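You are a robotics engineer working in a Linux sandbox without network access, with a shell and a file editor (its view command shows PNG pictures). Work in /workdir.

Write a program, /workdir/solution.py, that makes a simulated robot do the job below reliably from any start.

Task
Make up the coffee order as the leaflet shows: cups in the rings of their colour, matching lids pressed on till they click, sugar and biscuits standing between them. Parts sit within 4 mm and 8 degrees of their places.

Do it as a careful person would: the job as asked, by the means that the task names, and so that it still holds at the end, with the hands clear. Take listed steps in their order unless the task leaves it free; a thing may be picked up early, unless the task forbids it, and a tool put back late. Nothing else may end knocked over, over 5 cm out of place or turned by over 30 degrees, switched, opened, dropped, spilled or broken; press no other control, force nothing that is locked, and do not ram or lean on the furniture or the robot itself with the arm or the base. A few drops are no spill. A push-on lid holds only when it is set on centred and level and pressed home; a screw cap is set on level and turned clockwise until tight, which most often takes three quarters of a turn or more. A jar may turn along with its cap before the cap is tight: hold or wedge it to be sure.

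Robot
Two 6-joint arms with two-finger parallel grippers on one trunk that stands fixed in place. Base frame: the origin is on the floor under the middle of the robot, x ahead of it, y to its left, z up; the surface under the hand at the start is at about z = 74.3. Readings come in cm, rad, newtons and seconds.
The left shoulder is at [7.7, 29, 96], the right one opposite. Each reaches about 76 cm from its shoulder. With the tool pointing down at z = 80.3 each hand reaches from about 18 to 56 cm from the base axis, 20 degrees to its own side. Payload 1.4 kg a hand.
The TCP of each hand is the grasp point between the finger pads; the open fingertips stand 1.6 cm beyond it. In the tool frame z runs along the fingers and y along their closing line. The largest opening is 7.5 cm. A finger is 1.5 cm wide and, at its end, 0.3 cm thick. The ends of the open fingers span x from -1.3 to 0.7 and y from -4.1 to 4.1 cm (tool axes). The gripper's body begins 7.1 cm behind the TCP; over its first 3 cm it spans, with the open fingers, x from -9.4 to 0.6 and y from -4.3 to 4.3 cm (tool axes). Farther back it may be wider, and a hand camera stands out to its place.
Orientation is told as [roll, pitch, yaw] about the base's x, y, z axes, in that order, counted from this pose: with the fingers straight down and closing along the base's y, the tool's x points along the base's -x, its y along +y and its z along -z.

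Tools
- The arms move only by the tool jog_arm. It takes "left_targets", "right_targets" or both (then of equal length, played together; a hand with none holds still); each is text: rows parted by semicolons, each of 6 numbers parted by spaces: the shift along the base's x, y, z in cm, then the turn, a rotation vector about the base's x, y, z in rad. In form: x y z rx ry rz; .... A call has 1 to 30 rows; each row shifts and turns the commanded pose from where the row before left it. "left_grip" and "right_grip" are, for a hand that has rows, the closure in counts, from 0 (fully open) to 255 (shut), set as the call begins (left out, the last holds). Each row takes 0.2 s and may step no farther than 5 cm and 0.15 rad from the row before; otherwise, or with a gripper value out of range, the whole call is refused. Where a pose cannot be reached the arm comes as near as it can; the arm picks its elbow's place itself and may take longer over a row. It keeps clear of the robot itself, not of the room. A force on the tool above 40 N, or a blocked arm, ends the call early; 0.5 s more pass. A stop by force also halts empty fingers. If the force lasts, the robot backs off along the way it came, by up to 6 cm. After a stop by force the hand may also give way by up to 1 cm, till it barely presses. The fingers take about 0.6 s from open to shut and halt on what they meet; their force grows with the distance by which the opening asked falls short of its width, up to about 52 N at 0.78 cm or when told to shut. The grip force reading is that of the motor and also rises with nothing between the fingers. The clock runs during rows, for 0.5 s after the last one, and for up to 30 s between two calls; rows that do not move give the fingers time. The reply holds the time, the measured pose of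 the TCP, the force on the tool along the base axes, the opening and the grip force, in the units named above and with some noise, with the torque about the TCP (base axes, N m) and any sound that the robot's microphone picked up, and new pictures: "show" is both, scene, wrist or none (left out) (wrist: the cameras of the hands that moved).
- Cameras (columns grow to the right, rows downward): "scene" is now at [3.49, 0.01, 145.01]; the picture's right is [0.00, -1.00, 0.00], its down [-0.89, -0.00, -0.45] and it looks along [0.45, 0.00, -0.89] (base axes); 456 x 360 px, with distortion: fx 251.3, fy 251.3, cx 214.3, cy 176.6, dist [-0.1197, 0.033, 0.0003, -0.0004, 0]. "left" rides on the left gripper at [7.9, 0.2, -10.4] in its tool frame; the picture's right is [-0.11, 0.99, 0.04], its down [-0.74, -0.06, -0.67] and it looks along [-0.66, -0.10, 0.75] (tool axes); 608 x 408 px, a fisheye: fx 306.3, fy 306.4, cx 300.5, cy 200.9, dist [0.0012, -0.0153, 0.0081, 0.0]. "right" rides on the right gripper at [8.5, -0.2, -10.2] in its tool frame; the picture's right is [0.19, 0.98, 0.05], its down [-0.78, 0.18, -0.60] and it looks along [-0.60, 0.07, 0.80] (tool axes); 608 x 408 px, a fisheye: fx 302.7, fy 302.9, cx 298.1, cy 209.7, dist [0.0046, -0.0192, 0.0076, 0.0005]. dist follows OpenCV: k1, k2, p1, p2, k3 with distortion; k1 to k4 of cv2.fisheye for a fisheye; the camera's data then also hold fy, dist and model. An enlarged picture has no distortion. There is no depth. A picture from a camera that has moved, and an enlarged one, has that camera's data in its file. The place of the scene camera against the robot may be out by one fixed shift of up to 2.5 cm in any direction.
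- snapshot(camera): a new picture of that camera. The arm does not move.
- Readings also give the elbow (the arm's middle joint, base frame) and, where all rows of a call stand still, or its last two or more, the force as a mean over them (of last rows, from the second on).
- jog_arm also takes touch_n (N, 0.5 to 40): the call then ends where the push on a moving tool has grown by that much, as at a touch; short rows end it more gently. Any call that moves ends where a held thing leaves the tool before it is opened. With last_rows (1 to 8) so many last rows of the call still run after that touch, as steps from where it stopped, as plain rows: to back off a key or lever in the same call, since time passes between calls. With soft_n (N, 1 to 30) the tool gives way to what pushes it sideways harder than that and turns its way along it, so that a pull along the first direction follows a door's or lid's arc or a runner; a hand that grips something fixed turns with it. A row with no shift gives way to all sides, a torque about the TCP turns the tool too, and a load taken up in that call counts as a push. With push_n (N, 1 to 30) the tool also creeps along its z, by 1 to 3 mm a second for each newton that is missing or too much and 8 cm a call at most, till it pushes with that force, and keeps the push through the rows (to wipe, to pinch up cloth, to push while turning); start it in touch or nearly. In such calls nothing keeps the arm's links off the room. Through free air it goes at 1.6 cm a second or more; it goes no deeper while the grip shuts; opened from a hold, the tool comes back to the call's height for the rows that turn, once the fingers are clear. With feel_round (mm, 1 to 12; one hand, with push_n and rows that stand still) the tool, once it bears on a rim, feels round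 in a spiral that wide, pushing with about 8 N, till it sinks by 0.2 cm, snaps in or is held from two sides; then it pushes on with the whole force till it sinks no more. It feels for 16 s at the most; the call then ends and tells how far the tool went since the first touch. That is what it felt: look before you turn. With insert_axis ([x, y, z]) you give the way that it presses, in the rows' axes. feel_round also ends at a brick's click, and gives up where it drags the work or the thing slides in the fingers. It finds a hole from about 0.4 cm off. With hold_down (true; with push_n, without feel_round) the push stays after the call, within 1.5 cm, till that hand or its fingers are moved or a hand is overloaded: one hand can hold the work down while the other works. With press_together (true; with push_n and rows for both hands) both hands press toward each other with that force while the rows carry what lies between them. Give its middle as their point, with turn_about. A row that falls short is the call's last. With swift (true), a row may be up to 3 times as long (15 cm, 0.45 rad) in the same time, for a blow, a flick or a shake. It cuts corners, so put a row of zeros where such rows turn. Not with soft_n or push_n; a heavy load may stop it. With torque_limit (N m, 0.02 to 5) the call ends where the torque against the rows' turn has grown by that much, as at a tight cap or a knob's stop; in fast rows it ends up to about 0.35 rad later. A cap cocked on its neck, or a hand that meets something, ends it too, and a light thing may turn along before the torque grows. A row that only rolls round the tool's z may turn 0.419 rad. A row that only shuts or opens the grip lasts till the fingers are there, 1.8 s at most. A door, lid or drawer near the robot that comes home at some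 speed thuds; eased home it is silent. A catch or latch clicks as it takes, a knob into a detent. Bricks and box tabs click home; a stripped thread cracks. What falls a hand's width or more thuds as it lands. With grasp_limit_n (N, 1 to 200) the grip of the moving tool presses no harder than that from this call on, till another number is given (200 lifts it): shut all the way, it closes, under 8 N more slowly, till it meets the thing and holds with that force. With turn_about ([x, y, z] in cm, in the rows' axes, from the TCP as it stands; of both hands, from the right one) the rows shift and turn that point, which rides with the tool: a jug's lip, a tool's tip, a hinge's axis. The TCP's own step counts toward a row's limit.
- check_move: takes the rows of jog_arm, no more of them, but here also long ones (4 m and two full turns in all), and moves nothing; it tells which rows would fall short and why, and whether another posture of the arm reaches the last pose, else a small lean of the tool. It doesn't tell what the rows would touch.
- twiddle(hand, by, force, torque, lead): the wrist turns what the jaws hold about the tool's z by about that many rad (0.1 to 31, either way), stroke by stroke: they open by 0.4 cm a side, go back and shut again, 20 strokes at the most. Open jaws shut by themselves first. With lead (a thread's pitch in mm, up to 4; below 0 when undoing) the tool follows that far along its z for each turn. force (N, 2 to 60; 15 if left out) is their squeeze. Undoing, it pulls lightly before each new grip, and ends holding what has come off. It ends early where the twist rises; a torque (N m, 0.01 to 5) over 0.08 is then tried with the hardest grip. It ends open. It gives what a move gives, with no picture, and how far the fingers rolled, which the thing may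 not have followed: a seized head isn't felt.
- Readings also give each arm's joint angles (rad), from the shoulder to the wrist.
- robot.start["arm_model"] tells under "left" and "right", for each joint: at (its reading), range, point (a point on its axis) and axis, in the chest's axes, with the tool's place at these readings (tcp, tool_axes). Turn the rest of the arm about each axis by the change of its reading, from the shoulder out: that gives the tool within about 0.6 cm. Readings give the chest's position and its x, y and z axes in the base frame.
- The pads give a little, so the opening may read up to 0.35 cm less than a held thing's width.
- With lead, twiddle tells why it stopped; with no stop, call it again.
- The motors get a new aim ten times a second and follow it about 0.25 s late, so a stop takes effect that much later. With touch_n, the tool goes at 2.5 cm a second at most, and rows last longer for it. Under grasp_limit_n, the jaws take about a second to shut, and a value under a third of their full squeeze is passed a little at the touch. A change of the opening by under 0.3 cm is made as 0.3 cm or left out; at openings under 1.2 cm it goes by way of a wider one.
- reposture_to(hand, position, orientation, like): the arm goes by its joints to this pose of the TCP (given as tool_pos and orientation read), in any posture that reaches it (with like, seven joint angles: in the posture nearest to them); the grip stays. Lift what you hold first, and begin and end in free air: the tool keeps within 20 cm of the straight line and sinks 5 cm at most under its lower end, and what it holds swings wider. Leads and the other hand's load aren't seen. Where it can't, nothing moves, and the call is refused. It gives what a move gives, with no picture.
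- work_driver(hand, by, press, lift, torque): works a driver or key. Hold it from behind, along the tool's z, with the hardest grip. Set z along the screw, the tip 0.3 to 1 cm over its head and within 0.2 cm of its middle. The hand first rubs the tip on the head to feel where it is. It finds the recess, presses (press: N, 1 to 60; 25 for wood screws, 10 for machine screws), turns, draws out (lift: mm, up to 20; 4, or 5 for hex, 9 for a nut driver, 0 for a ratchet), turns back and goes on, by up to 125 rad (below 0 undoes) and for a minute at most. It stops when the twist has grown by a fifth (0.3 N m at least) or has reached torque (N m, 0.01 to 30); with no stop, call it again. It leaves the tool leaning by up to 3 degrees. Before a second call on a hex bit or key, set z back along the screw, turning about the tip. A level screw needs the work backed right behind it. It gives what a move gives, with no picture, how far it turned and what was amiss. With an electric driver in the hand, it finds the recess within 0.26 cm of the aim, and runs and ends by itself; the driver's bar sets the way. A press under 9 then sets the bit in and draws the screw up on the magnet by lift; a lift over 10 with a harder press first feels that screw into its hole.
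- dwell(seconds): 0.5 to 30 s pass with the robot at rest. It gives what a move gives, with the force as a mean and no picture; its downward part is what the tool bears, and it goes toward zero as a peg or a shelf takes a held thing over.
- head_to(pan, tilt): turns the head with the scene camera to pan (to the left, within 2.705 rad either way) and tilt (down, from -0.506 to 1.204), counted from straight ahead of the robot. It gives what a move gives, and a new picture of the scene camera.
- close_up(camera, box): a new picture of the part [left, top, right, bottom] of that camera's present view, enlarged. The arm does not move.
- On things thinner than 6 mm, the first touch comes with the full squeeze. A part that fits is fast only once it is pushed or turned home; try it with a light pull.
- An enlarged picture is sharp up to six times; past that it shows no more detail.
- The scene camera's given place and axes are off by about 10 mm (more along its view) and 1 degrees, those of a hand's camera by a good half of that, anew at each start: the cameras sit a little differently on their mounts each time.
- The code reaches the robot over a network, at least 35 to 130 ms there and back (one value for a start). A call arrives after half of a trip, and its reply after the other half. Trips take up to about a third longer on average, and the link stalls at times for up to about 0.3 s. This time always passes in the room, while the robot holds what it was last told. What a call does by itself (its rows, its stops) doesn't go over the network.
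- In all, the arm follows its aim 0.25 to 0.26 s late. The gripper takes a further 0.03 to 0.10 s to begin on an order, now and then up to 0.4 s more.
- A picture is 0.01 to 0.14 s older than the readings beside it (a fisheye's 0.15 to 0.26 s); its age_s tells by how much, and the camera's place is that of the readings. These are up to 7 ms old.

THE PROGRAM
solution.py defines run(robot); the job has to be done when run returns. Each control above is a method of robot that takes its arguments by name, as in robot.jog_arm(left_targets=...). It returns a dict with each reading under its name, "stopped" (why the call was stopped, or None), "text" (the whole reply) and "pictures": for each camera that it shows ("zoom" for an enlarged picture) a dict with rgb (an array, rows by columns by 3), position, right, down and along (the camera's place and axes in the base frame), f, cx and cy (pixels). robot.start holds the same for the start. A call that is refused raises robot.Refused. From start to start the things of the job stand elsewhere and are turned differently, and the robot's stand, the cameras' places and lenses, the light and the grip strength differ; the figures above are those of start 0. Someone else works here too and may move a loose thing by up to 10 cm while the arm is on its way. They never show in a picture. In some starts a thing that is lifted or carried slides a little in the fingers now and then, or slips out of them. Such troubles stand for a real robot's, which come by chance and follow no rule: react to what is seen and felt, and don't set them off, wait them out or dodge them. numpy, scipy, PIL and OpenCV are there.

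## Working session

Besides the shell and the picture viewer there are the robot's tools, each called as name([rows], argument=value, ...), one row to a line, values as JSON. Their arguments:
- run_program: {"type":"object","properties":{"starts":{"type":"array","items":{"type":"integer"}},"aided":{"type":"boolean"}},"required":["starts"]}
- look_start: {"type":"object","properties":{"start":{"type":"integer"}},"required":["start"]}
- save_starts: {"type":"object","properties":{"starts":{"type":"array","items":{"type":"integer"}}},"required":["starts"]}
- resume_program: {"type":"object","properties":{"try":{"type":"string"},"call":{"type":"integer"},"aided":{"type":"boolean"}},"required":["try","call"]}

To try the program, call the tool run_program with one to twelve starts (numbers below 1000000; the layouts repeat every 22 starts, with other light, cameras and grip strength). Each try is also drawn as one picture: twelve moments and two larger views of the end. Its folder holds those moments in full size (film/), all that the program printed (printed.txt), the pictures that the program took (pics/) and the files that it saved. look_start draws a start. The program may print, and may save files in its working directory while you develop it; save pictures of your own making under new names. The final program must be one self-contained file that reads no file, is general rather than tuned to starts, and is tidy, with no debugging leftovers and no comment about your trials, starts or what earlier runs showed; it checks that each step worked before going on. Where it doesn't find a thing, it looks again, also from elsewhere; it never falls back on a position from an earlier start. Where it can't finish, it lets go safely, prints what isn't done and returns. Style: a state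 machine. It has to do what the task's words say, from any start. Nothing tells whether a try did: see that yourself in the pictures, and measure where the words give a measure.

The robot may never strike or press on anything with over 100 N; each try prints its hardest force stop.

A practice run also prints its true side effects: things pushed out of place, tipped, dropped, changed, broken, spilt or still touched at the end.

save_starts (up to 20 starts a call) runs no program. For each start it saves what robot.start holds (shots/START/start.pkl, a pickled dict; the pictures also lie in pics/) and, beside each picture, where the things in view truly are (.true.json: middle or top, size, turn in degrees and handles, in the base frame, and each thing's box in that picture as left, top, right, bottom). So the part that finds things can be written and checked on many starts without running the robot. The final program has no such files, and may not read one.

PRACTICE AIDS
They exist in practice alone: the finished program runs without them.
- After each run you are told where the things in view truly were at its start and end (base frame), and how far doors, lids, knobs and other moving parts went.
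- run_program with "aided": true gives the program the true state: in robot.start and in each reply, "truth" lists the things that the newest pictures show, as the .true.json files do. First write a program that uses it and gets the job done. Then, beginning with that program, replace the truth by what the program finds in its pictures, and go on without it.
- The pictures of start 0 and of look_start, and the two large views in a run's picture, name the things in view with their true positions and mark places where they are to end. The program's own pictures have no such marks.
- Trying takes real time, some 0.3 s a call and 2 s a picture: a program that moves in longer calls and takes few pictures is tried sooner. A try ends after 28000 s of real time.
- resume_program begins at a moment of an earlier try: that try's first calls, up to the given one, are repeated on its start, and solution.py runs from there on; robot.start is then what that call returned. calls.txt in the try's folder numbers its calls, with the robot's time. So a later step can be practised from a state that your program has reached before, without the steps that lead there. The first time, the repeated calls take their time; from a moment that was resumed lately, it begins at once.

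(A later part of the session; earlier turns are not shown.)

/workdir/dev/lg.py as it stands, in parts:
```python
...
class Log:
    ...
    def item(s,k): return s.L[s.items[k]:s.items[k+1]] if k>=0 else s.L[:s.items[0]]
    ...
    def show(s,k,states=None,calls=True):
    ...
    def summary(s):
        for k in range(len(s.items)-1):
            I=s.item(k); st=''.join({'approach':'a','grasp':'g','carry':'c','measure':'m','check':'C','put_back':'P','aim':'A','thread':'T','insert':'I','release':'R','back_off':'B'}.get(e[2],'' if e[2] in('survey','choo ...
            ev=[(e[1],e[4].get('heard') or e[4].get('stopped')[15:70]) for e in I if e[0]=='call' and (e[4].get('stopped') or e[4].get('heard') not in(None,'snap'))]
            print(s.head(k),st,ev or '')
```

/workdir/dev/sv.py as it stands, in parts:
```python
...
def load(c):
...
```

```bash
cd /workdir; cat parts/3_arm.py; cat dev/lg.py; cat dev/tail.py
```

```text
# ---------------------------------------------------------------- the robot

SHOULDER = np.array([6.0, 30.0, 96.0])
# From each joint to the next, and the axis of each joint, with the forearm level and ahead.
LINKS = np.array([(2, 0, 0), (0, 0, 26.4), (24.5, 0, 6), (7.4, 0, 0), (0, 0, 0), (16.63, 0, -4.4)])
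AXES = np.eye(3)[[2, 1, 1, 1, 2, 0]]
TOOL_AHEAD = turn([0, np.pi / 2, 0])
WRIST_LIMITS = np.array([1.536, 1.536, 2.059])
# Spread of an arm's errors: joint offsets, joint gains, sag, its base and its camera's turn.
ARM_DOUBT = np.r_[np.array([1.5, 2.5, 2.5, 3, 2, 3]) * DEG, [0.015] * 6,
                  np.array([0.02, 0.02, 0.05]) * DEG, 1.5, 1.5, 0.8, DEG, DEG, [0.5 * DEG] * 4]
JOINT_STIFFNESS = 100 * np.array([80, 80, 80, 10, 10, 10])
# How far the command of a joint may lead it to either side before the joint follows.
JOINT_PLAY = 0.001 * np.array([4, 5, 3, 4.5, 3.5, 2.5])
HAND_CAMERA = np.array([9.2, 0.0, -11.0])
HEAD_DOUBT = np.array([1.6, 1.6, 2.0, DEG, DEG, DEG])


def counts(width):
    return int(round(255 * (1 - np.clip(width / OPENING, 0, 1))))


class Link:
    """The robot's controls, with its newest readings and a count of the snaps that it heard."""

    def __init__(self, robot):
        self.robot = robot
        self.readings = robot.start
        self.snaps = 0

    def call(self, control, **arguments):
        reply = getattr(self.robot, control)(**arguments)
        if "left_tool_pos" in reply:
            self.readings = reply
        self.snaps += any(sound in str(reply.get("heard")) for sound in ("snap", "click"))
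        return reply

    def picture(self, camera, box=None):
        if box is None:
            return View(self.call("snapshot", camera=camera)["pictures"][camera])
        return View(self.call("close_up", camera=camera, box=box)["pictures"]["zoom"])


class Head:
    """The scene camera."""

    def __init__(self, link):
        self.link = link
        self.doubt, self.errors = HEAD_DOUBT, np.zeros(6)
        self.lens = View(link.readings["pictures"]["scene"])

    def turn_to(self, pan, tilt):
        self.lens = self.corrected(View(self.link.call("head_to", pan=pan, tilt=tilt)["pictures"]["scene"]))

    def camera_pose(self, told):
        return nudged(told, self.errors)

    def corrected(self, view):
        view.pose = self.camera_pose(view.told)
        return view

    def look(self, points=None):
        box = None if points is None else self.corrected(self.lens).box_round(points)
        return self.corrected(self.link.picture("scene", box))


class Arm:
    """One arm with its hand camera. Poses are true ones, unless they are called told."""

    def __init__(self, link, name):
        self.link, self.name = link, name
        self.side = 1 if name == "left" else -1
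        self.shoulder = SHOULDER * (1, self.side, 1)
        self.doubt, self.errors = ARM_DOUBT, np.zeros(len(ARM_DOUBT))
        self.lens = View(link.readings["pictures"][name])
        self.told = self.command = self.read_pose()
        self.lead = np.zeros(6)
        self.mount = self.told_mount = inv(self.told) @ self.lens.told
        self.fingertips_match = 0.0

    # kinematics

    def joints(self, told):
        """The joint angles of a told pose, and the cm of reach that are left."""
        axes = told[:3, :3] @ TOOL_AHEAD.T
        wrist = told[:3, 3] - axes @ LINKS[5] - self.shoulder
        swing = bearing(wrist)
        pitch, bend, roll = Rotation.from_matrix(turn(-swing * UP) @ axes).as_euler("YZX")
        out, _, up = turn(-swing * UP) @ wrist - LINKS[0] - turn([0, pitch, 0]) @ LINKS[3]
        upper, fore, span = norm(LINKS[1]), norm(LINKS[2]), np.hypot(out, up)
        fold = np.arccos(np.clip((span ** 2 - upper ** 2 - fore ** 2) / (2 * upper * fore), -1, 1))
        lift = np.arctan2(out, up) - np.arctan2(fore * np.sin(fold), upper + fore * np.cos(fold))
        elbow = fold - np.arctan2(LINKS[2, 0], LINKS[2, 2])
        return np.array([swing, lift, elbow, pitch - lift - elbow, bend, roll]), upper + fore - span

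    def chain(self, angles):
        """The tool's pose and the joints' places, from the shoulder."""
        axes, places = np.eye(3), [np.zeros(3)]
        for angle, axis, link in zip(angles, AXES, LINKS):
            axes = axes @ turn(angle * axis)
            places.append(places[-1] + axes @ link)
        return frame(axes @ TOOL_AHEAD, places[-1]), np.array(places)

    def true_pose(self, told):
        offset, gain, sag, base = np.split(self.errors[:-3], [6, 12, 15])
        angles, _ = self.joints(told)
        plain, places = self.chain(angles)
        levers = ((places[5] + places[6]) / 2 - places[1:4]) @ turn(angles[0] * UP)[:, 0]
        bent, _ = self.chain(angles * (1 + gain) + offset + np.r_[0, sag * levers, 0, 0])
        stand = frame(position=self.shoulder)
        return nudged(stand, base) @ bent @ inv(stand @ plain) @ told

    def told_for(self, pose):
        told = pose
        for _ in range(3):
            told = nudged(told, gap(pose, self.true_pose(told)))
        return told

    def slack(self, pose):
        """About how many cm the pose lies inside what the arm can take."""
        told = nudged(pose, gap(pose, self.true_pose(pose)))
        angles, reach = self.joints(told)
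        camera = put(told, HAND_CAMERA)
        off_body = min(norm((camera - self.shoulder)[:2]) - 8.3, max(camera[0] - 18.8, camera[2] - 86.8))
        return min(reach, off_body, 12 * (WRIST_LIMITS - abs(angles[3:])).min(), 12 * (1.48 - angles[2]))

    def slopes(self):
        """For each joint, the step that the tool makes for a rad of its turn."""
        angles, _ = self.joints(self.told)
        pose, _ = self.chain(angles)
        return np.array([gap(self.chain(angles + row)[0], pose) for row in 1e-4 * np.eye(6)]) / 1e-4

    # senses

    def reading(self, what):
        return self.link.readings[f"{self.name}_{what}"]

    def read_pose(self):
        roll, pitch, yaw = self.reading("orientation")
        return frame(tool_axes(yaw, -pitch, roll), self.reading("tool_pos"))

    def pose(self):
        return self.true_pose(self.told)

    def width(self):
        return self.reading("gripper_width")

    def camera_in_tool(self):
        return frame(turn(self.errors[-3:])) @ self.mount

    def camera_pose(self, told):
        return self.true_pose(told @ inv(self.told_mount)) @ self.camera_in_tool()

    def look(self, points=None):
        """The hand camera's whole picture, or an enlarged one round the points."""
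        self.lens.pose = self.pose() @ self.camera_in_tool()
        view = self.link.picture(self.name, None if points is None else self.lens.box_round(points))
        view.pose, self.told = self.camera_pose(view.told), view.told @ inv(self.told_mount)
        return view

    def look_at(self, thing, margin):
        corners = thing.corners()[::2, None] + margin * lattice((-1, 1), (-1, 1), (-1, 0.5))
        return self.look(corners.reshape(-1, 3))

    def parts(self):
        """The fingers and the palm, as things that hide others."""
        pose, half = self.pose(), self.width() / 2
        return [Thing("left finger", shifted(pose, half * pose[:3, 1])),
                Thing("right finger", shifted(pose, -half * pose[:3, 1])), Thing("palm", pose)]

    def find_fingertips(self):
        """Learn from the open fingertips in the picture how the camera sits on the hand."""
        view = self.look(put(self.pose(), lattice((-1, 1.5), (-6.2, 6.2), (-1, 2.6))))
        view.pose = self.told_mount
        doubt = doubts(0.7, 0.7, 0.4, 0.4)
        tips = seek(view, Thing("fingertips", np.eye(4)), 2.0, doubt, axes=view.pose[:3, :3],
                    depths=np.arange(-3, 3.1, 0.3))
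        if tips.match > self.fingertips_match:
            self.fingertips_match, self.mount = tips.match, inv(tips.pose) @ self.told_mount

    # moves

    def play(self, rows, width=None, **options):
        """Play the rows; tells whether all of them ran."""
        options[f"{self.name}_targets"] = ";".join(" ".join(f"{value:.5f}" for value in row)
                                                   for row in rows)
        if width is not None:
            options[f"{self.name}_grip"] = counts(width)
        stopped = self.link.call("jog_arm", **options)["stopped"]
        self.told = self.read_pose()
        for row in rows:
            before, self.command = self.command, nudged(self.command, row)
            turns = self.joints(self.command)[0] - self.joints(before)[0]
            self.lead = np.clip(self.lead + turns, -JOINT_PLAY, JOINT_PLAY)
        if stopped:
            self.command, self.lead = self.told, np.zeros(6)
        return not stopped

    def step(self, step, pace=4.0, rest=2, first=(), **options):
        """After the first rows, ease through the step at up to pace cm a row; then rest."""
        count = int(np.ceil(1.5 * max(norm(step[:3]) / pace, norm(step[3:]) / 0.13, 0.01)))
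        along = np.linspace(0, 1, count + 1)
        rows = [*first, *np.outer(np.diff(along ** 2 * (3 - 2 * along)), step), *np.zeros((rest, 6))]
        return all(self.play(rows[i:i + 30], **options) for i in range(0, len(rows), 30))

    def move(self, goal, **options):
        """A long move, good to about a cm."""
        return self.step(gap(self.told_for(goal), self.command), **options)

    def face(self, place, heading, least_lean):
        """Take the tool to the place, as near to the heading and the lean as the arm allows."""
        outward = bearing(place - self.shoulder)
        poses = [frame(tool_axes(np.clip(heading, outward - 1.2, outward + 1.2), lean * DEG), place)
                 for lean in range(least_lean, 50, 3)]
        self.move(max(poses, key=lambda pose: min(self.slack(pose), 1.0)), rest=3)

    def edge_to(self, goal, pace=1.2):
        """An exact move: each joint that turns back is also taken through its play."""
        told = self.told_for(goal)
        turns = self.joints(told)[0] - self.joints(self.told)[0]
        through = (np.sign(turns) * JOINT_PLAY - self.lead) * np.clip(abs(turns) / 0.0015, 0, 1)
        return self.step(gap(told, self.told), pace, first=[through @ self.slopes()])

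    def edge_by(self, shift, pace=1.2):
        return self.edge_to(shifted(self.pose(), shift), pace)

    def lower(self, depth, stride, give):
        """Go straight down by the depth, or till held back by the give; tells the depth left."""
        bottom, ordered = self.pose()[2, 3] - depth, depth
        while depth > 0.06 and depth - ordered < give:
            down = np.clip(depth, 0.15, stride)
            ordered = ordered - down if self.edge_by(-down * UP) else -np.inf
            depth = self.pose()[2, 3] - bottom
        return depth

    def wiggle(self, radius):
        """Take the command once round a level circle, so that a caught edge can slip in."""
        loop = np.vstack([np.zeros(3), circle(radius, 0, 10), (radius, 0, 0), np.zeros((3, 3))])
        self.play(np.diff(np.c_[loop, np.zeros_like(loop)], axis=0))

    def press(self, most):
        """Press straight down ever harder, up to so many N or till something snaps."""
        for force in np.arange(6, most + 1, 3.5):
            felt, slopes = np.array(self.reading("ft_force")), self.slopes()
            more = np.r_[np.clip(0.4 * felt[:2], -1, 1), -np.clip(force - felt[2], 2.5, 4.5)]
            bend = (slopes[:, :3] @ more / JOINT_STIFFNESS) @ slopes
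            if not self.step(bend, pace=1.0) or self.link.snaps:
                break

    def relax(self):
        """Take the command back to where the tool is, so that it no longer presses."""
        self.step(gap(self.told, self.command), pace=1.0)

    def grip(self, width, **options):
        for _ in range(3):
            if self.play(np.zeros((5, 6)), width=width, **options):
                break

    def park(self):
        """Go aside, out of the head's view of the table, with the hand camera turned to it."""
        aside = frame(tool_axes(-0.5 * self.side, 10 * DEG), (20, 48 * self.side, 100))
        for _ in range(3):
            if norm(gap(aside, self.pose())) > 3:
                self.move(aside, width=OPENING)
                self.command = self.told


class Calibration:
    """Finds the errors of the arms and the head, and the carrier's place and scale."""

    def __init__(self, carrier):
        self.carrier = carrier
        self.sightings = []

    def add(self, owner, view, found):
        spread = 4 * found.doubt + doubts(0.08, 0.08, 0.12, 0.12)
        self.sightings.append((owner, view.told, view.pose, found, np.linalg.cholesky(inv(spread)).T))

    def misfits(self):
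        rows = []
        for owner, told, assumed, found, weight in self.sightings:
            relative = inv(owner.camera_pose(told)) @ self.carrier.pose
            relative[:3, 3] *= found.scale / self.carrier.scale
            rows.append(weight @ gap(assumed @ relative, found.pose))
        return np.array(rows)

    def solve(self):
        """Fit all errors to the sightings; gives the worst misfit in standard deviations."""
        owners = list(dict.fromkeys(sighting[0] for sighting in self.sightings))
        ends = np.cumsum([5] + [len(owner.doubt) for owner in owners])

        def residuals(values):
            self.carrier = Thing("carrier", upright(values[:3], values[3] * DEG), values[4] / 50)
            for owner, part in zip(owners, np.split(values, ends)[1:]):
                owner.errors = part * owner.doubt
            return np.r_[self.misfits().ravel(), values[5:], (self.carrier.scale - 1) / 0.1]

        start = np.r_[self.carrier.position, yaw_of(self.carrier.pose) / DEG, 50 * self.carrier.scale,
                      np.concatenate([owner.errors / owner.doubt for owner in owners])]
        residuals(least_squares(residuals, start, max_nfev=5).x)
        return abs(self.misfits()).max()


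from dbg import *
import re
NM={'black piccolo cup':'black cup','white piccolo cup':'white cup','black piccolo lid':'black lid','white piccolo lid':'white lid','wrapped biscuit':'biscuit','sugar stick':'sugar stick','sugar caddy':'caddy','cup carrier':'carrier'}
def TH(d): return S.Thing(**d)
def f1(a,n=1): return '['+' '.join('%.*f'%(n,x) for x in a)+']'
class Log:
    def __init__(s,run):
        d=glob.glob('/workdir/runs/%03d_start%s'%tuple(int(x) for x in run.split(':')))[0]; s.dir=d
        s.L,s.V,s.start=pickle.load(open(d+'/log.pkl','rb'))
        s.items=[]
        for i,e in enumerate(s.L):
            if e[0]=='state' and e[2]=='approach': s.items.append(i)
        s.items.append(len(s.L))
    def view(s,e):
        v=S.View(s.V[e[1]][1]); v.pose=e[2]; return v
    def arm(s,e):
        class F: pass
        R=F(); R.start=s.start; a=S.Arm(S.Link(R),e[3]['arm']); a.errors,a.mount,a.told_mount,_=e[5][a.name=='right']; return a
    def item(s,k): return s.L[s.items[k]:s.items[k+1]] if k>=0 else s.L[:s.items[0]]
    def pic(s,e,crop=1.3,size=330):
        v=s.view(e); res=[TH(t) for c,t in e[5]] if isinstance(e[5],list) else [TH(e[5])]
        return draw(v,res,[TH(t) for t in e[4]],crop=crop if len(res)==1 and res[0].name!='carrier' else None,size=size,txt='v%d %s %.2f'%(e[1],res[0].name,res[0].match) if res else '')
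    def pics(s,ids,cols=4,**k): mont([s.pic(e,**k) for e in s.L if e[0] in('fit','seek','find_carrier') and e[1] in ids],'/workdir/v/a.png',cols)
    def head(s,k):
        e=s.item(k)[0]; p=e[3]; g,r=p['grasp'],p['release']
        hd=lambda t:np.degrees(S.bearing(t[:3,1])-np.pi/2)
        return '#%d call %d %s %s merit %.1f lean %.0f at %s hd %.0f -> %s hd %.0f'%(k,e[1],p['part']['name'],p['arm'],p['merit'],np.degrees(np.arccos(-g[2,2])),f1(g[:2,3]),hd(g),f1(r[:2,3]),hd(r))
    def show(s,k,states=None,calls=True):
        I=s.item(k); a=s.arm(I[0]); h=a.name; print(s.head(k)); on=True; nm=I[0][3]['part']['name']; z0=I[0][4]['pose'][2,3]
        for e in I:
            if e[0]=='state':
                on=states is None and e[2] not in('survey','choose') or states is not None and e[2] in states
                if on: print('--',e[2])
            elif e[0]=='call' and h+'_tool_pos' in e[4]:
                r=e[4]; a.link.readings=r; a.told=a.read_pose(); k_=e[3]
                if not(on and calls): continue
                rows=np.array([[float(x) for x in q.split()] for q in k_.get(h+'_targets','0 0 0 0 0 0').split(';')]); P=a.pose()[:3,3]
                T=[t for t in r.get('truth',[]) if NM.get(t['name'])==nm]; t=min(T,key=lambda t:S.norm(P[:2]-t['centre'][:2])) if T else None
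                ex={x:y for x,y in r.items() if not re.match('left_|right_|chest|head |t$|text|truth|.* joints allow|stops so|stopped in',x) and y is not None}
                print(e[1],f1(rows.sum(0)[:3],2),{x.replace(h+'_',''):y for x,y in k_.items() if 'targets' not in x} or '','->',f1(P-[0,0,z0],2),'F',f1(r[h+'_ft_force'],0),'w%.2f g%.0f'%(r[h+'_gripper_width'],r[h+'_grip_force']),'T'+f1(t['centre'])+str(t.get('tilt','')) if t else '',ex or '')
            elif e[0] in('fit','seek','find_carrier') and on:
                f=TH(e[5]); g=S.gap(f.pose,e[3]['pose'])
                print('     v%d %s m%.2f n%d d%s r%s at %s'%(e[1],f.name,f.match,f.seen,f1(g[:3],2),f1(np.degrees(g[3:])),f1(f.position-[0,0,z0],2)))
    def summary(s):
        for k in range(len(s.items)-1):
            I=s.item(k); st=''.join({'approach':'a','grasp':'g','carry':'c','measure':'m','check':'C','put_back':'P','aim':'A','thread':'T','insert':'I','release':'R','back_off':'B'}.get(e[2],'' if e[2] in('survey','choose') else '('+e[2]+')') for e in I if e[0]=='state')
            ev=[(e[1],e[4].get('heard') or e[4].get('stopped')[15:70]) for e in I if e[0]=='call' and (e[4].get('stopped') or e[4].get('heard') not in(None,'snap'))]
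            print(s.head(k),st,ev or '')


# ================= DEBUG TAIL
import pickle, time, traceback, copy, os
_LOG = []
_T0 = time.time()
_OUT = []
def _note(*a):
    _OUT.append(" ".join(str(x) for x in a))
class _Robot:
    def __init__(s, r):
        s.r = r; s.start = r.start; s.Refused = r.Refused; s.n = 0; s.truth = r.start.get("truth")
    def __getattr__(s, name):
        def f(**k):
            r = getattr(s.r, name)(**k); s.n += 1
            s.truth = r.get("truth", s.truth)
            _LOG.append(("call", s.n, name, k, {a: b for a, b in r.items() if a != "pictures"}))
            return r
        return f
def _plain(t):
    return dict(name=t.name, pose=t.pose.copy(), scale=t.scale, match=t.match, seen=t.seen)
_depth = [0]; _VIEWS = {}
def _wrap(name):
    g = globals(); f = g[name]
    import inspect; sig = inspect.signature(f)
    def w(*a, **k):
        _depth[0] += 1
        try: r = f(*a, **k)
        finally: _depth[0] -= 1
        if not _depth[0]:
            b = sig.bind(*a, **k).arguments; vs = list(np.ravel(a[0])); v = vs[0]
            res = [(c, _plain(t)) for c, t in r] if isinstance(r, list) else _plain(r)
            _LOG.append((name, v.n, v.pose.copy(), _plain(a[1]), [_plain(t) for t in b.get("screens", ())], res, b.get("doubt"), [(u.n, u.pose.copy()) for u in vs[1:]]))
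        return r
    g[name] = w
for _n in ("fit", "seek", "scan", "find_carrier"): _wrap(_n)
_vi = View.__init__
def _view_init(s, p):
    _vi(s, p); s.n = len(_VIEWS); _VIEWS[s.n] = (_R[0].n, p)
View.__init__ = _view_init
_R = [None]
def _state(name):
    f = getattr(Job, name)
    def w(s):
        p = s.plan
        _LOG.append(("state", _R[0].n, name, p and dict(merit=p.merit, arm=p.arm.name, part=_plain(p.part), grasp=p.grasp, release=p.release, seat=p.seat and p.seat.at),
                     s.scene and _plain(s.scene.carrier), [(a.errors.copy(), a.mount.copy(), a.told_mount.copy(), a.fingertips_match) for a in s.arms], [_plain(t) for t in s.scene.loose] if s.scene else []))
        if _STOP(s, name): return State.DONE
        return f(s)
    setattr(Job, name, w)
for _s in State:
    if _s is not State.DONE: _state(_s.name.lower())
def _STOP(s, name): return False
def run(robot):
    _R[0] = _Robot(robot)
    try: Job(_R[0]).run()
    except Exception: traceback.print_exc(limit=-2, file=__import__("sys").stdout)
    finally:
        pickle.dump((_LOG, _VIEWS, robot.start), open("log.pkl", "wb"))
        print("calls", _R[0].n, "views", len(_VIEWS), "real %.0f cpu %.0f" % (time.time() - _T0, time.process_time()))
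_ps = print_lag
def print_lag(a, b):
    r = _ps(a, b); _LOG.append(("print", b, r)); return r
```

```bash
cd /workdir/dev; export OMP_NUM_THREADS=1; python3 -c "
from lg import *
g=Log('17:90'); g.summary(); g.show(4)
for e in g.item(4):
    if e[0]=='call' and e[4].get('stopped'): print(e[4]['text'][:900])
"; ls ../runs/017_start90 ../runs/017_start90/film
```

```text
#0 call 39 white cup left merit 1.8 lean 25 at [40.4 -13.3] hd -52 -> [37.1 13.6] hd -28 agcmAIRC 
#1 call 83 white cup right merit 1.4 lean 34 at [48.6 -13.6] hd 21 -> [45.6 13.3] hd 48 agcmAIRC 
#2 call 128 black cup left merit 2.0 lean 20 at [45.5 25.6] hd -6 -> [37.2 -0.7] hd -45 agcmAIRC 
#3 call 172 black cup left merit 1.7 lean 20 at [30.5 27.9] hd -41 -> [45.7 -0.7] hd -38 agcmAIRC 
#4 call 214 white lid right merit 2.0 lean 20 at [40.5 -24.8] hd 9 -> [37.1 13.2] hd 54 agccmB [(229, '19 (right hand): the held thing left the tool; the comm')]
#5 call 237 white lid right merit 2.0 lean 20 at [55.2 -27.3] hd 3 -> [37.1 13.2] hd 54 agcmAIRC 
#6 call 284 black lid left merit 2.0 lean 20 at [50.7 44.7] hd 18 -> [37.1 -0.5] hd -44 agcmAIRC 
#7 call 330 black lid left merit 1.9 lean 20 at [32.8 39.6] hd 32 -> [45.6 -0.5] hd -38 agcmAIRC(search) 
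#8 call 386 white lid right merit 0.2 lean 38 at [66.1 -12.4] hd 28 -> [45.6 13.0] hd 47 aB(search)(search) 
#9 call 423 sugar stick left merit 2.0 lean 20 at [55.8 33.4] hd 4 -> [39.6 6.5] hd -35 agcmAAAAAAAAAAAAPcmAIR 
#10 call 598 sugar stick right merit 1.4 lean 34 at [62.8 -18.6] hd 11 -> [39.6 6.1] hd 47 agcmAAAAAAAAAAAAPcmAIR(search)(search) 
#11 call 802 biscuit left merit 1.7 lean 20 at [58.1 28.3] hd 25 -> [35.8 6.3] hd 0 agcmAImAmAIRC 
#12 call 899 biscuit right merit 1.3 lean 38 at [62.9 -13.0] hd -2 -> [35.7 6.3] hd 0 agcmAImAmAIRC 
#13 call 997 biscuit left merit 1.7 lean 20 at [34.6 6.2] hd 0 -> [35.8 6.3] hd 0 aB(search)(search)(finish) 
#4 call 214 white lid right merit 2.0 lean 20 at [40.5 -24.8] hd 9 -> [37.1 13.2] hd 54
-- approach
215 [20.94 23.20 -13.41] {'grip': 56} -> [40.17 -24.78 13.36] F [-1 -0 0] w6.01 g0 T[40.9 -24.9 74.0]0 
216 [0.06 0.04 -6.68]  -> [40.53 -24.69 6.97] F [0 -1 0] w6.01 g0 T[40.9 -24.9 74.0]0 
     v87 white lid m0.92 n48 d[-0.29 -0.03 0.00] r[-0.0 -0.0 0.0] at [40.56 -24.74 0.00]
218 [-0.26 -0.06 -1.78]  -> [40.20 -24.87 4.98] F [-1 -1 1] w6.01 g0 T[40.9 -24.9 74.0]0 
     v88 white lid m0.94 n51 d[-0.03 -0.03 -0.01] r[-0.0 0.0 0.0] at [40.53 -24.77 -0.01]
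220 [0.04 0.20 -0.84]  -> [40.10 -24.74 4.12] F [-0 0 0] w6.01 g0 T[40.9 -24.9 74.0]0 
     v89 white lid m0.95 n53 d[-0.00 0.02 -0.01] r[-0.0 0.0 0.0] at [40.53 -24.75 -0.02]
222 [0.15 -0.12 -0.57]  -> [40.38 -24.81 3.62] F [-1 -1 1] w6.01 g0 T[40.9 -24.9 74.0]0 
-- grasp
223 [0.01 0.01 -1.00]  -> [40.48 -24.75 2.69] F [-0 -0 1] w6.01 g0 T[40.9 -24.9 74.0]0 
224 [0.00 0.00 -0.37]  -> [40.48 -24.74 2.28] F [-1 -1 0] w6.01 g0 T[40.9 -24.9 74.0]0 
225 [0.00 0.00 0.00] {'grasp_limit_n': 12, 'grip': 255} -> [40.69 -24.68 2.37] F [0 0 1] w4.89 g12 T[40.9 -24.8 74.0]0 
226 [0.23 -0.03 2.81]  -> [40.43 -24.78 4.50] F [-1 1 -1] w4.89 g12 T[40.5 -24.9 76.1]1 
227 [-0.04 -0.15 6.44]  -> [40.46 -24.85 10.94] F [-0 0 -0] w4.89 g12 T[40.5 -25.0 82.5]1 
     v90 white lid m0.94 n48 d[-0.25 -0.05 -0.14] r[-0.1 0.2 -0.0] at [40.28 -24.93 8.51]
     v90 white lid m0.76 n37 d[0.68 0.37 -0.55] r[-6.5 5.8 -0.2] at [41.21 -24.51 8.11]
-- carry
229 [-3.96 38.81 0.25]  -> [37.62 6.99 11.28] F [5 5 0] w1.81 g0 T[38.7 7.5 76.7]180 {'stopped': 'stopped in row 19 (right hand): the held thing left the tool; the commanded pose is now the measured one'}
-- carry
230 [-0.84 6.34 -0.02]  -> [37.01 13.29 11.27] F [-1 -1 -0] w0.04 g0 T[38.7 7.5 76.7]180 
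-- measure
     v91 white lid m0.28 n13 d[0.28 0.15 -0.06] r[-0.0 0.0 0.0] at [37.31 13.45 8.92]
     v91 white lid m0.63 n34 d[-0.25 -0.66 -3.20] r[-1.0 2.1 0.1] at [36.78 12.64 5.78]
-- back_off
232 [0.00 0.00 0.00] {'grip': 56} -> [36.95 13.29 11.19] F [-0 -2 -0] w5.82 g0 T[38.7 7.5 76.7]180 
233 [0.26 -0.11 3.32]  -> [36.99 13.22 13.91] F [-1 -1 0] w5.82 g0 T[38.7 7.5 76.7]180 
t: 347.3
left_tool_pos: [20.06, 48.92, 99.88]
left_orientation: [0.026, -0.211, -0.508]
left_ft_force: [0.4, -0.6, 0.3]
left_moment: [0.01, 0.01, 0.02]
left_gripper_width: 7.5
left_grip_force: 0.0
left_joint angles: [-0.894, -0.164, 0.0, 1.881, 1.363, 1.368, -1.395]
left_elbow: [4.6, 28.2, 121.99]
right_tool_pos: [37.6, 7.32, 84.9]
right_orientation: [0.003, -0.361, 0.791]
right_ft_force: [4.7, 5.1, 0.3]
right_moment: [-0.07, 0.05, 0.05]
right_gripper_width: 1.81
right_grip_force: 0.1
right_joint angles: [0.869, 0.757, 0.0, 1.304, 0.721, 1.595, 0.073]
right_elbow: [18.99, -14.6, 115.2]
right joints allow a turn about the tool's z of: [1.92, -2.094]
chest position: [0.0, -0.0, 96.01]
chest axes: [[1.0, 0.0, 0.0], [0.0, 1.0, 0.0], [0.0, 0.0, 1.0]]
head pan, tilt: [0.002, 1.002]
stopped in row 19 (right hand): the held thing left the tool; the commanded pose is now the measured one
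../runs/017_start90:
calls.txt
film
film.png
log.pkl
pics
printed.txt
solution.py

../runs/017_start90/film:
00_0s.png
01_36s.png
02_100s.png
03_149s.png
04_232s.png
05_323s.png
06_494s.png
07_683s.png
08_845s.png
09_986s.png
10_1217s.png
11_1380s.png
```

```bash
cd /workdir/dev; export OMP_NUM_THREADS=1; cat > t50.py <<'E'
import glob,pickle,sys,re
for d in sorted(glob.glob('/workdir/runs/*_start*')):
    n=int(d.split('/')[-1][:3])
    if len(sys.argv)>1 and n<int(sys.argv[1]): continue
    try: L=pickle.load(open(d+'/log.pkl','rb'))[0]
    except Exception as x: continue
    try:
        C=[e for e in L if e[0]=='call']
        ev=[(e[1],e[4]['t'],(e[4].get('stopped') or '')[11:62],e[4].get('heard')) for e in C if e[4].get('stopped') or e[4].get('heard') not in (None,'snap')]
        ng=sum('grasp_limit_n' in e[3] for e in C)
        print(d.split('/')[-1],ng,ev[:3] or '',end=' | ' if not ev else '\n')
    except Exception as x: pass
E
python3 t50.py; df -h /workdir | tail -1; du -sh ../runs
```

```text
007_start2 11 [(249, 336.5, 'row 1 (right hand): the force on the tool passed it', None), (287, 388.3, 'row 1 (right hand): the force on the tool passed it', None), (303, 411.5, 'row 2 (left hand): the force on the tool passed its', None)]
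007_start4 14 [(297, 366.9, 'row 2 (left hand): the force on the tool passed its', None), (343, 425.2, 'row 5 (left hand): the held thing left the tool; th', None)]
007_start8 14 [(188, 245.2, 'row 12 (left hand): the held thing left the tool; t', None), (254, 317.5, 'row 2 (right hand): the force on the tool passed it', None), (292, 365.6, 'row 2 (left hand): the force on the tool passed its', None)]
008_start4 0  | 009_start0 12 [(317, 393.4, 'row 4 (left hand): the force on the tool passed its', None), (340, 413.6, 'row 3 (left hand): the force on the tool passed its', None), (363, 433.6, 'row 4 (left hand): the force on the tool passed its', None)]
009_start1 12 [(367, 486.6, 'row 4 (left hand): the held thing left the tool; th', None), (408, 536.7, 'row 3 (right hand): the held thing left the tool; t', None)]
009_start2 12 [(389, 539.0, 'row 4 (left hand): the held thing left the tool; th', None), (437, 595.0, 'row 1 (right hand): the held thing left the tool; t', None)]
009_start3 11 [(380, 487.5, 'row 3 (right hand): the held thing left the tool; t', None), (464, 564.4, 'row 2 (left hand): the held thing left the tool; th', None)]
009_start5 12 [(399, 538.4, 'row 3 (right hand): the held thing left the tool; t', None), (441, 590.1, 'row 1 (left hand): the held thing left the tool; th', None)]
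009_start7 13 [(171, 225.0, 'row 1 (right hand): the force on the tool passed it', None), (368, 468.1, 'row 3 (left hand): the held thing left the tool; th', None), (410, 516.7, 'row 2 (right hand): the held thing left the tool; t', None)]
009_start8 11 [(91, 138.4, 'row 14 (right hand): the held thing left the tool; ', None)]
009_start9 12 [(212, 280.6, 'row 1 (right hand): the held thing left the tool; t', None), (240, 314.8, 'row 3 (right hand): the force on the tool passed it', None), (355, 458.0, 'row 3 (left hand): the held thing left the tool; th', None)]
010_start0 2  | 010_start1 2  | 010_start2 2  | 010_start3 2  | 010_start4 2  | 010_start5 2 [(207, 240.5, 'row 14 (left hand): the held thing left the tool; t', None)]
011_start2 0  | 011_start5 0  | 012_start22 12  | 012_start23 12  | 012_start24 12  | 012_start25 13 [(298, 377.7, 'row 3 (left hand): the held thing left the tool; th', None)]
012_start26 13 [(340, 455.5, 'row 3 (left hand): the held thing left the tool; th', None)]
012_start28 12  | 013_start44 5 [(52, 91.2, 'row 1 (left hand): the held thing left the tool; th', None)]
013_start45 4  | 013_start46 6 [(126, 201.7, 'row 3 (right hand): the held thing left the tool; t', None)]
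013_start47 4  | 013_start48 5 [(100, 158.6, 'row 3 (left hand): the held thing left the tool; th', None)]
013_start49 4  | 013_start51 4  | 013_start52 5 [(111, 163.4, 'row 3 (right hand): the held thing left the tool; t', None)]
014_start46 17  | 014_start52 24  | 014_start66 13 [(57, 103.2, 'row 4 (left hand): the held thing left the tool; th', None)]
014_start67 10  | 014_start68 15  | 014_start69 20  | 014_start70 12  | 014_start71 20  | 014_start72 20  | 014_start73 12  | 014_start74 28  | 014_start75 18  | 015_start66 1  | 015_start68 1  | 015_start69 2  | 015_start71 2  | 015_start74 1  | 015_start75 2  | 016_start67 4  | 016_start68 2  | 016_start70 2  | 016_start72 2  | 016_start73 4  | 016_start74 2  | 017_start88 14  | 017_start89 12  | 017_start90 12 [(229, 347.3, 'row 19 (right hand): the held thing left the tool; ', None)]
017_start91 12  | 017_start92 13  | 017_start93 12  | 017_start94 12  | 017_start95 12  | 017_start96 12  | 017_start97 12  | /dev/vda        252G   15G   67G  18% /
13G	../runs
```

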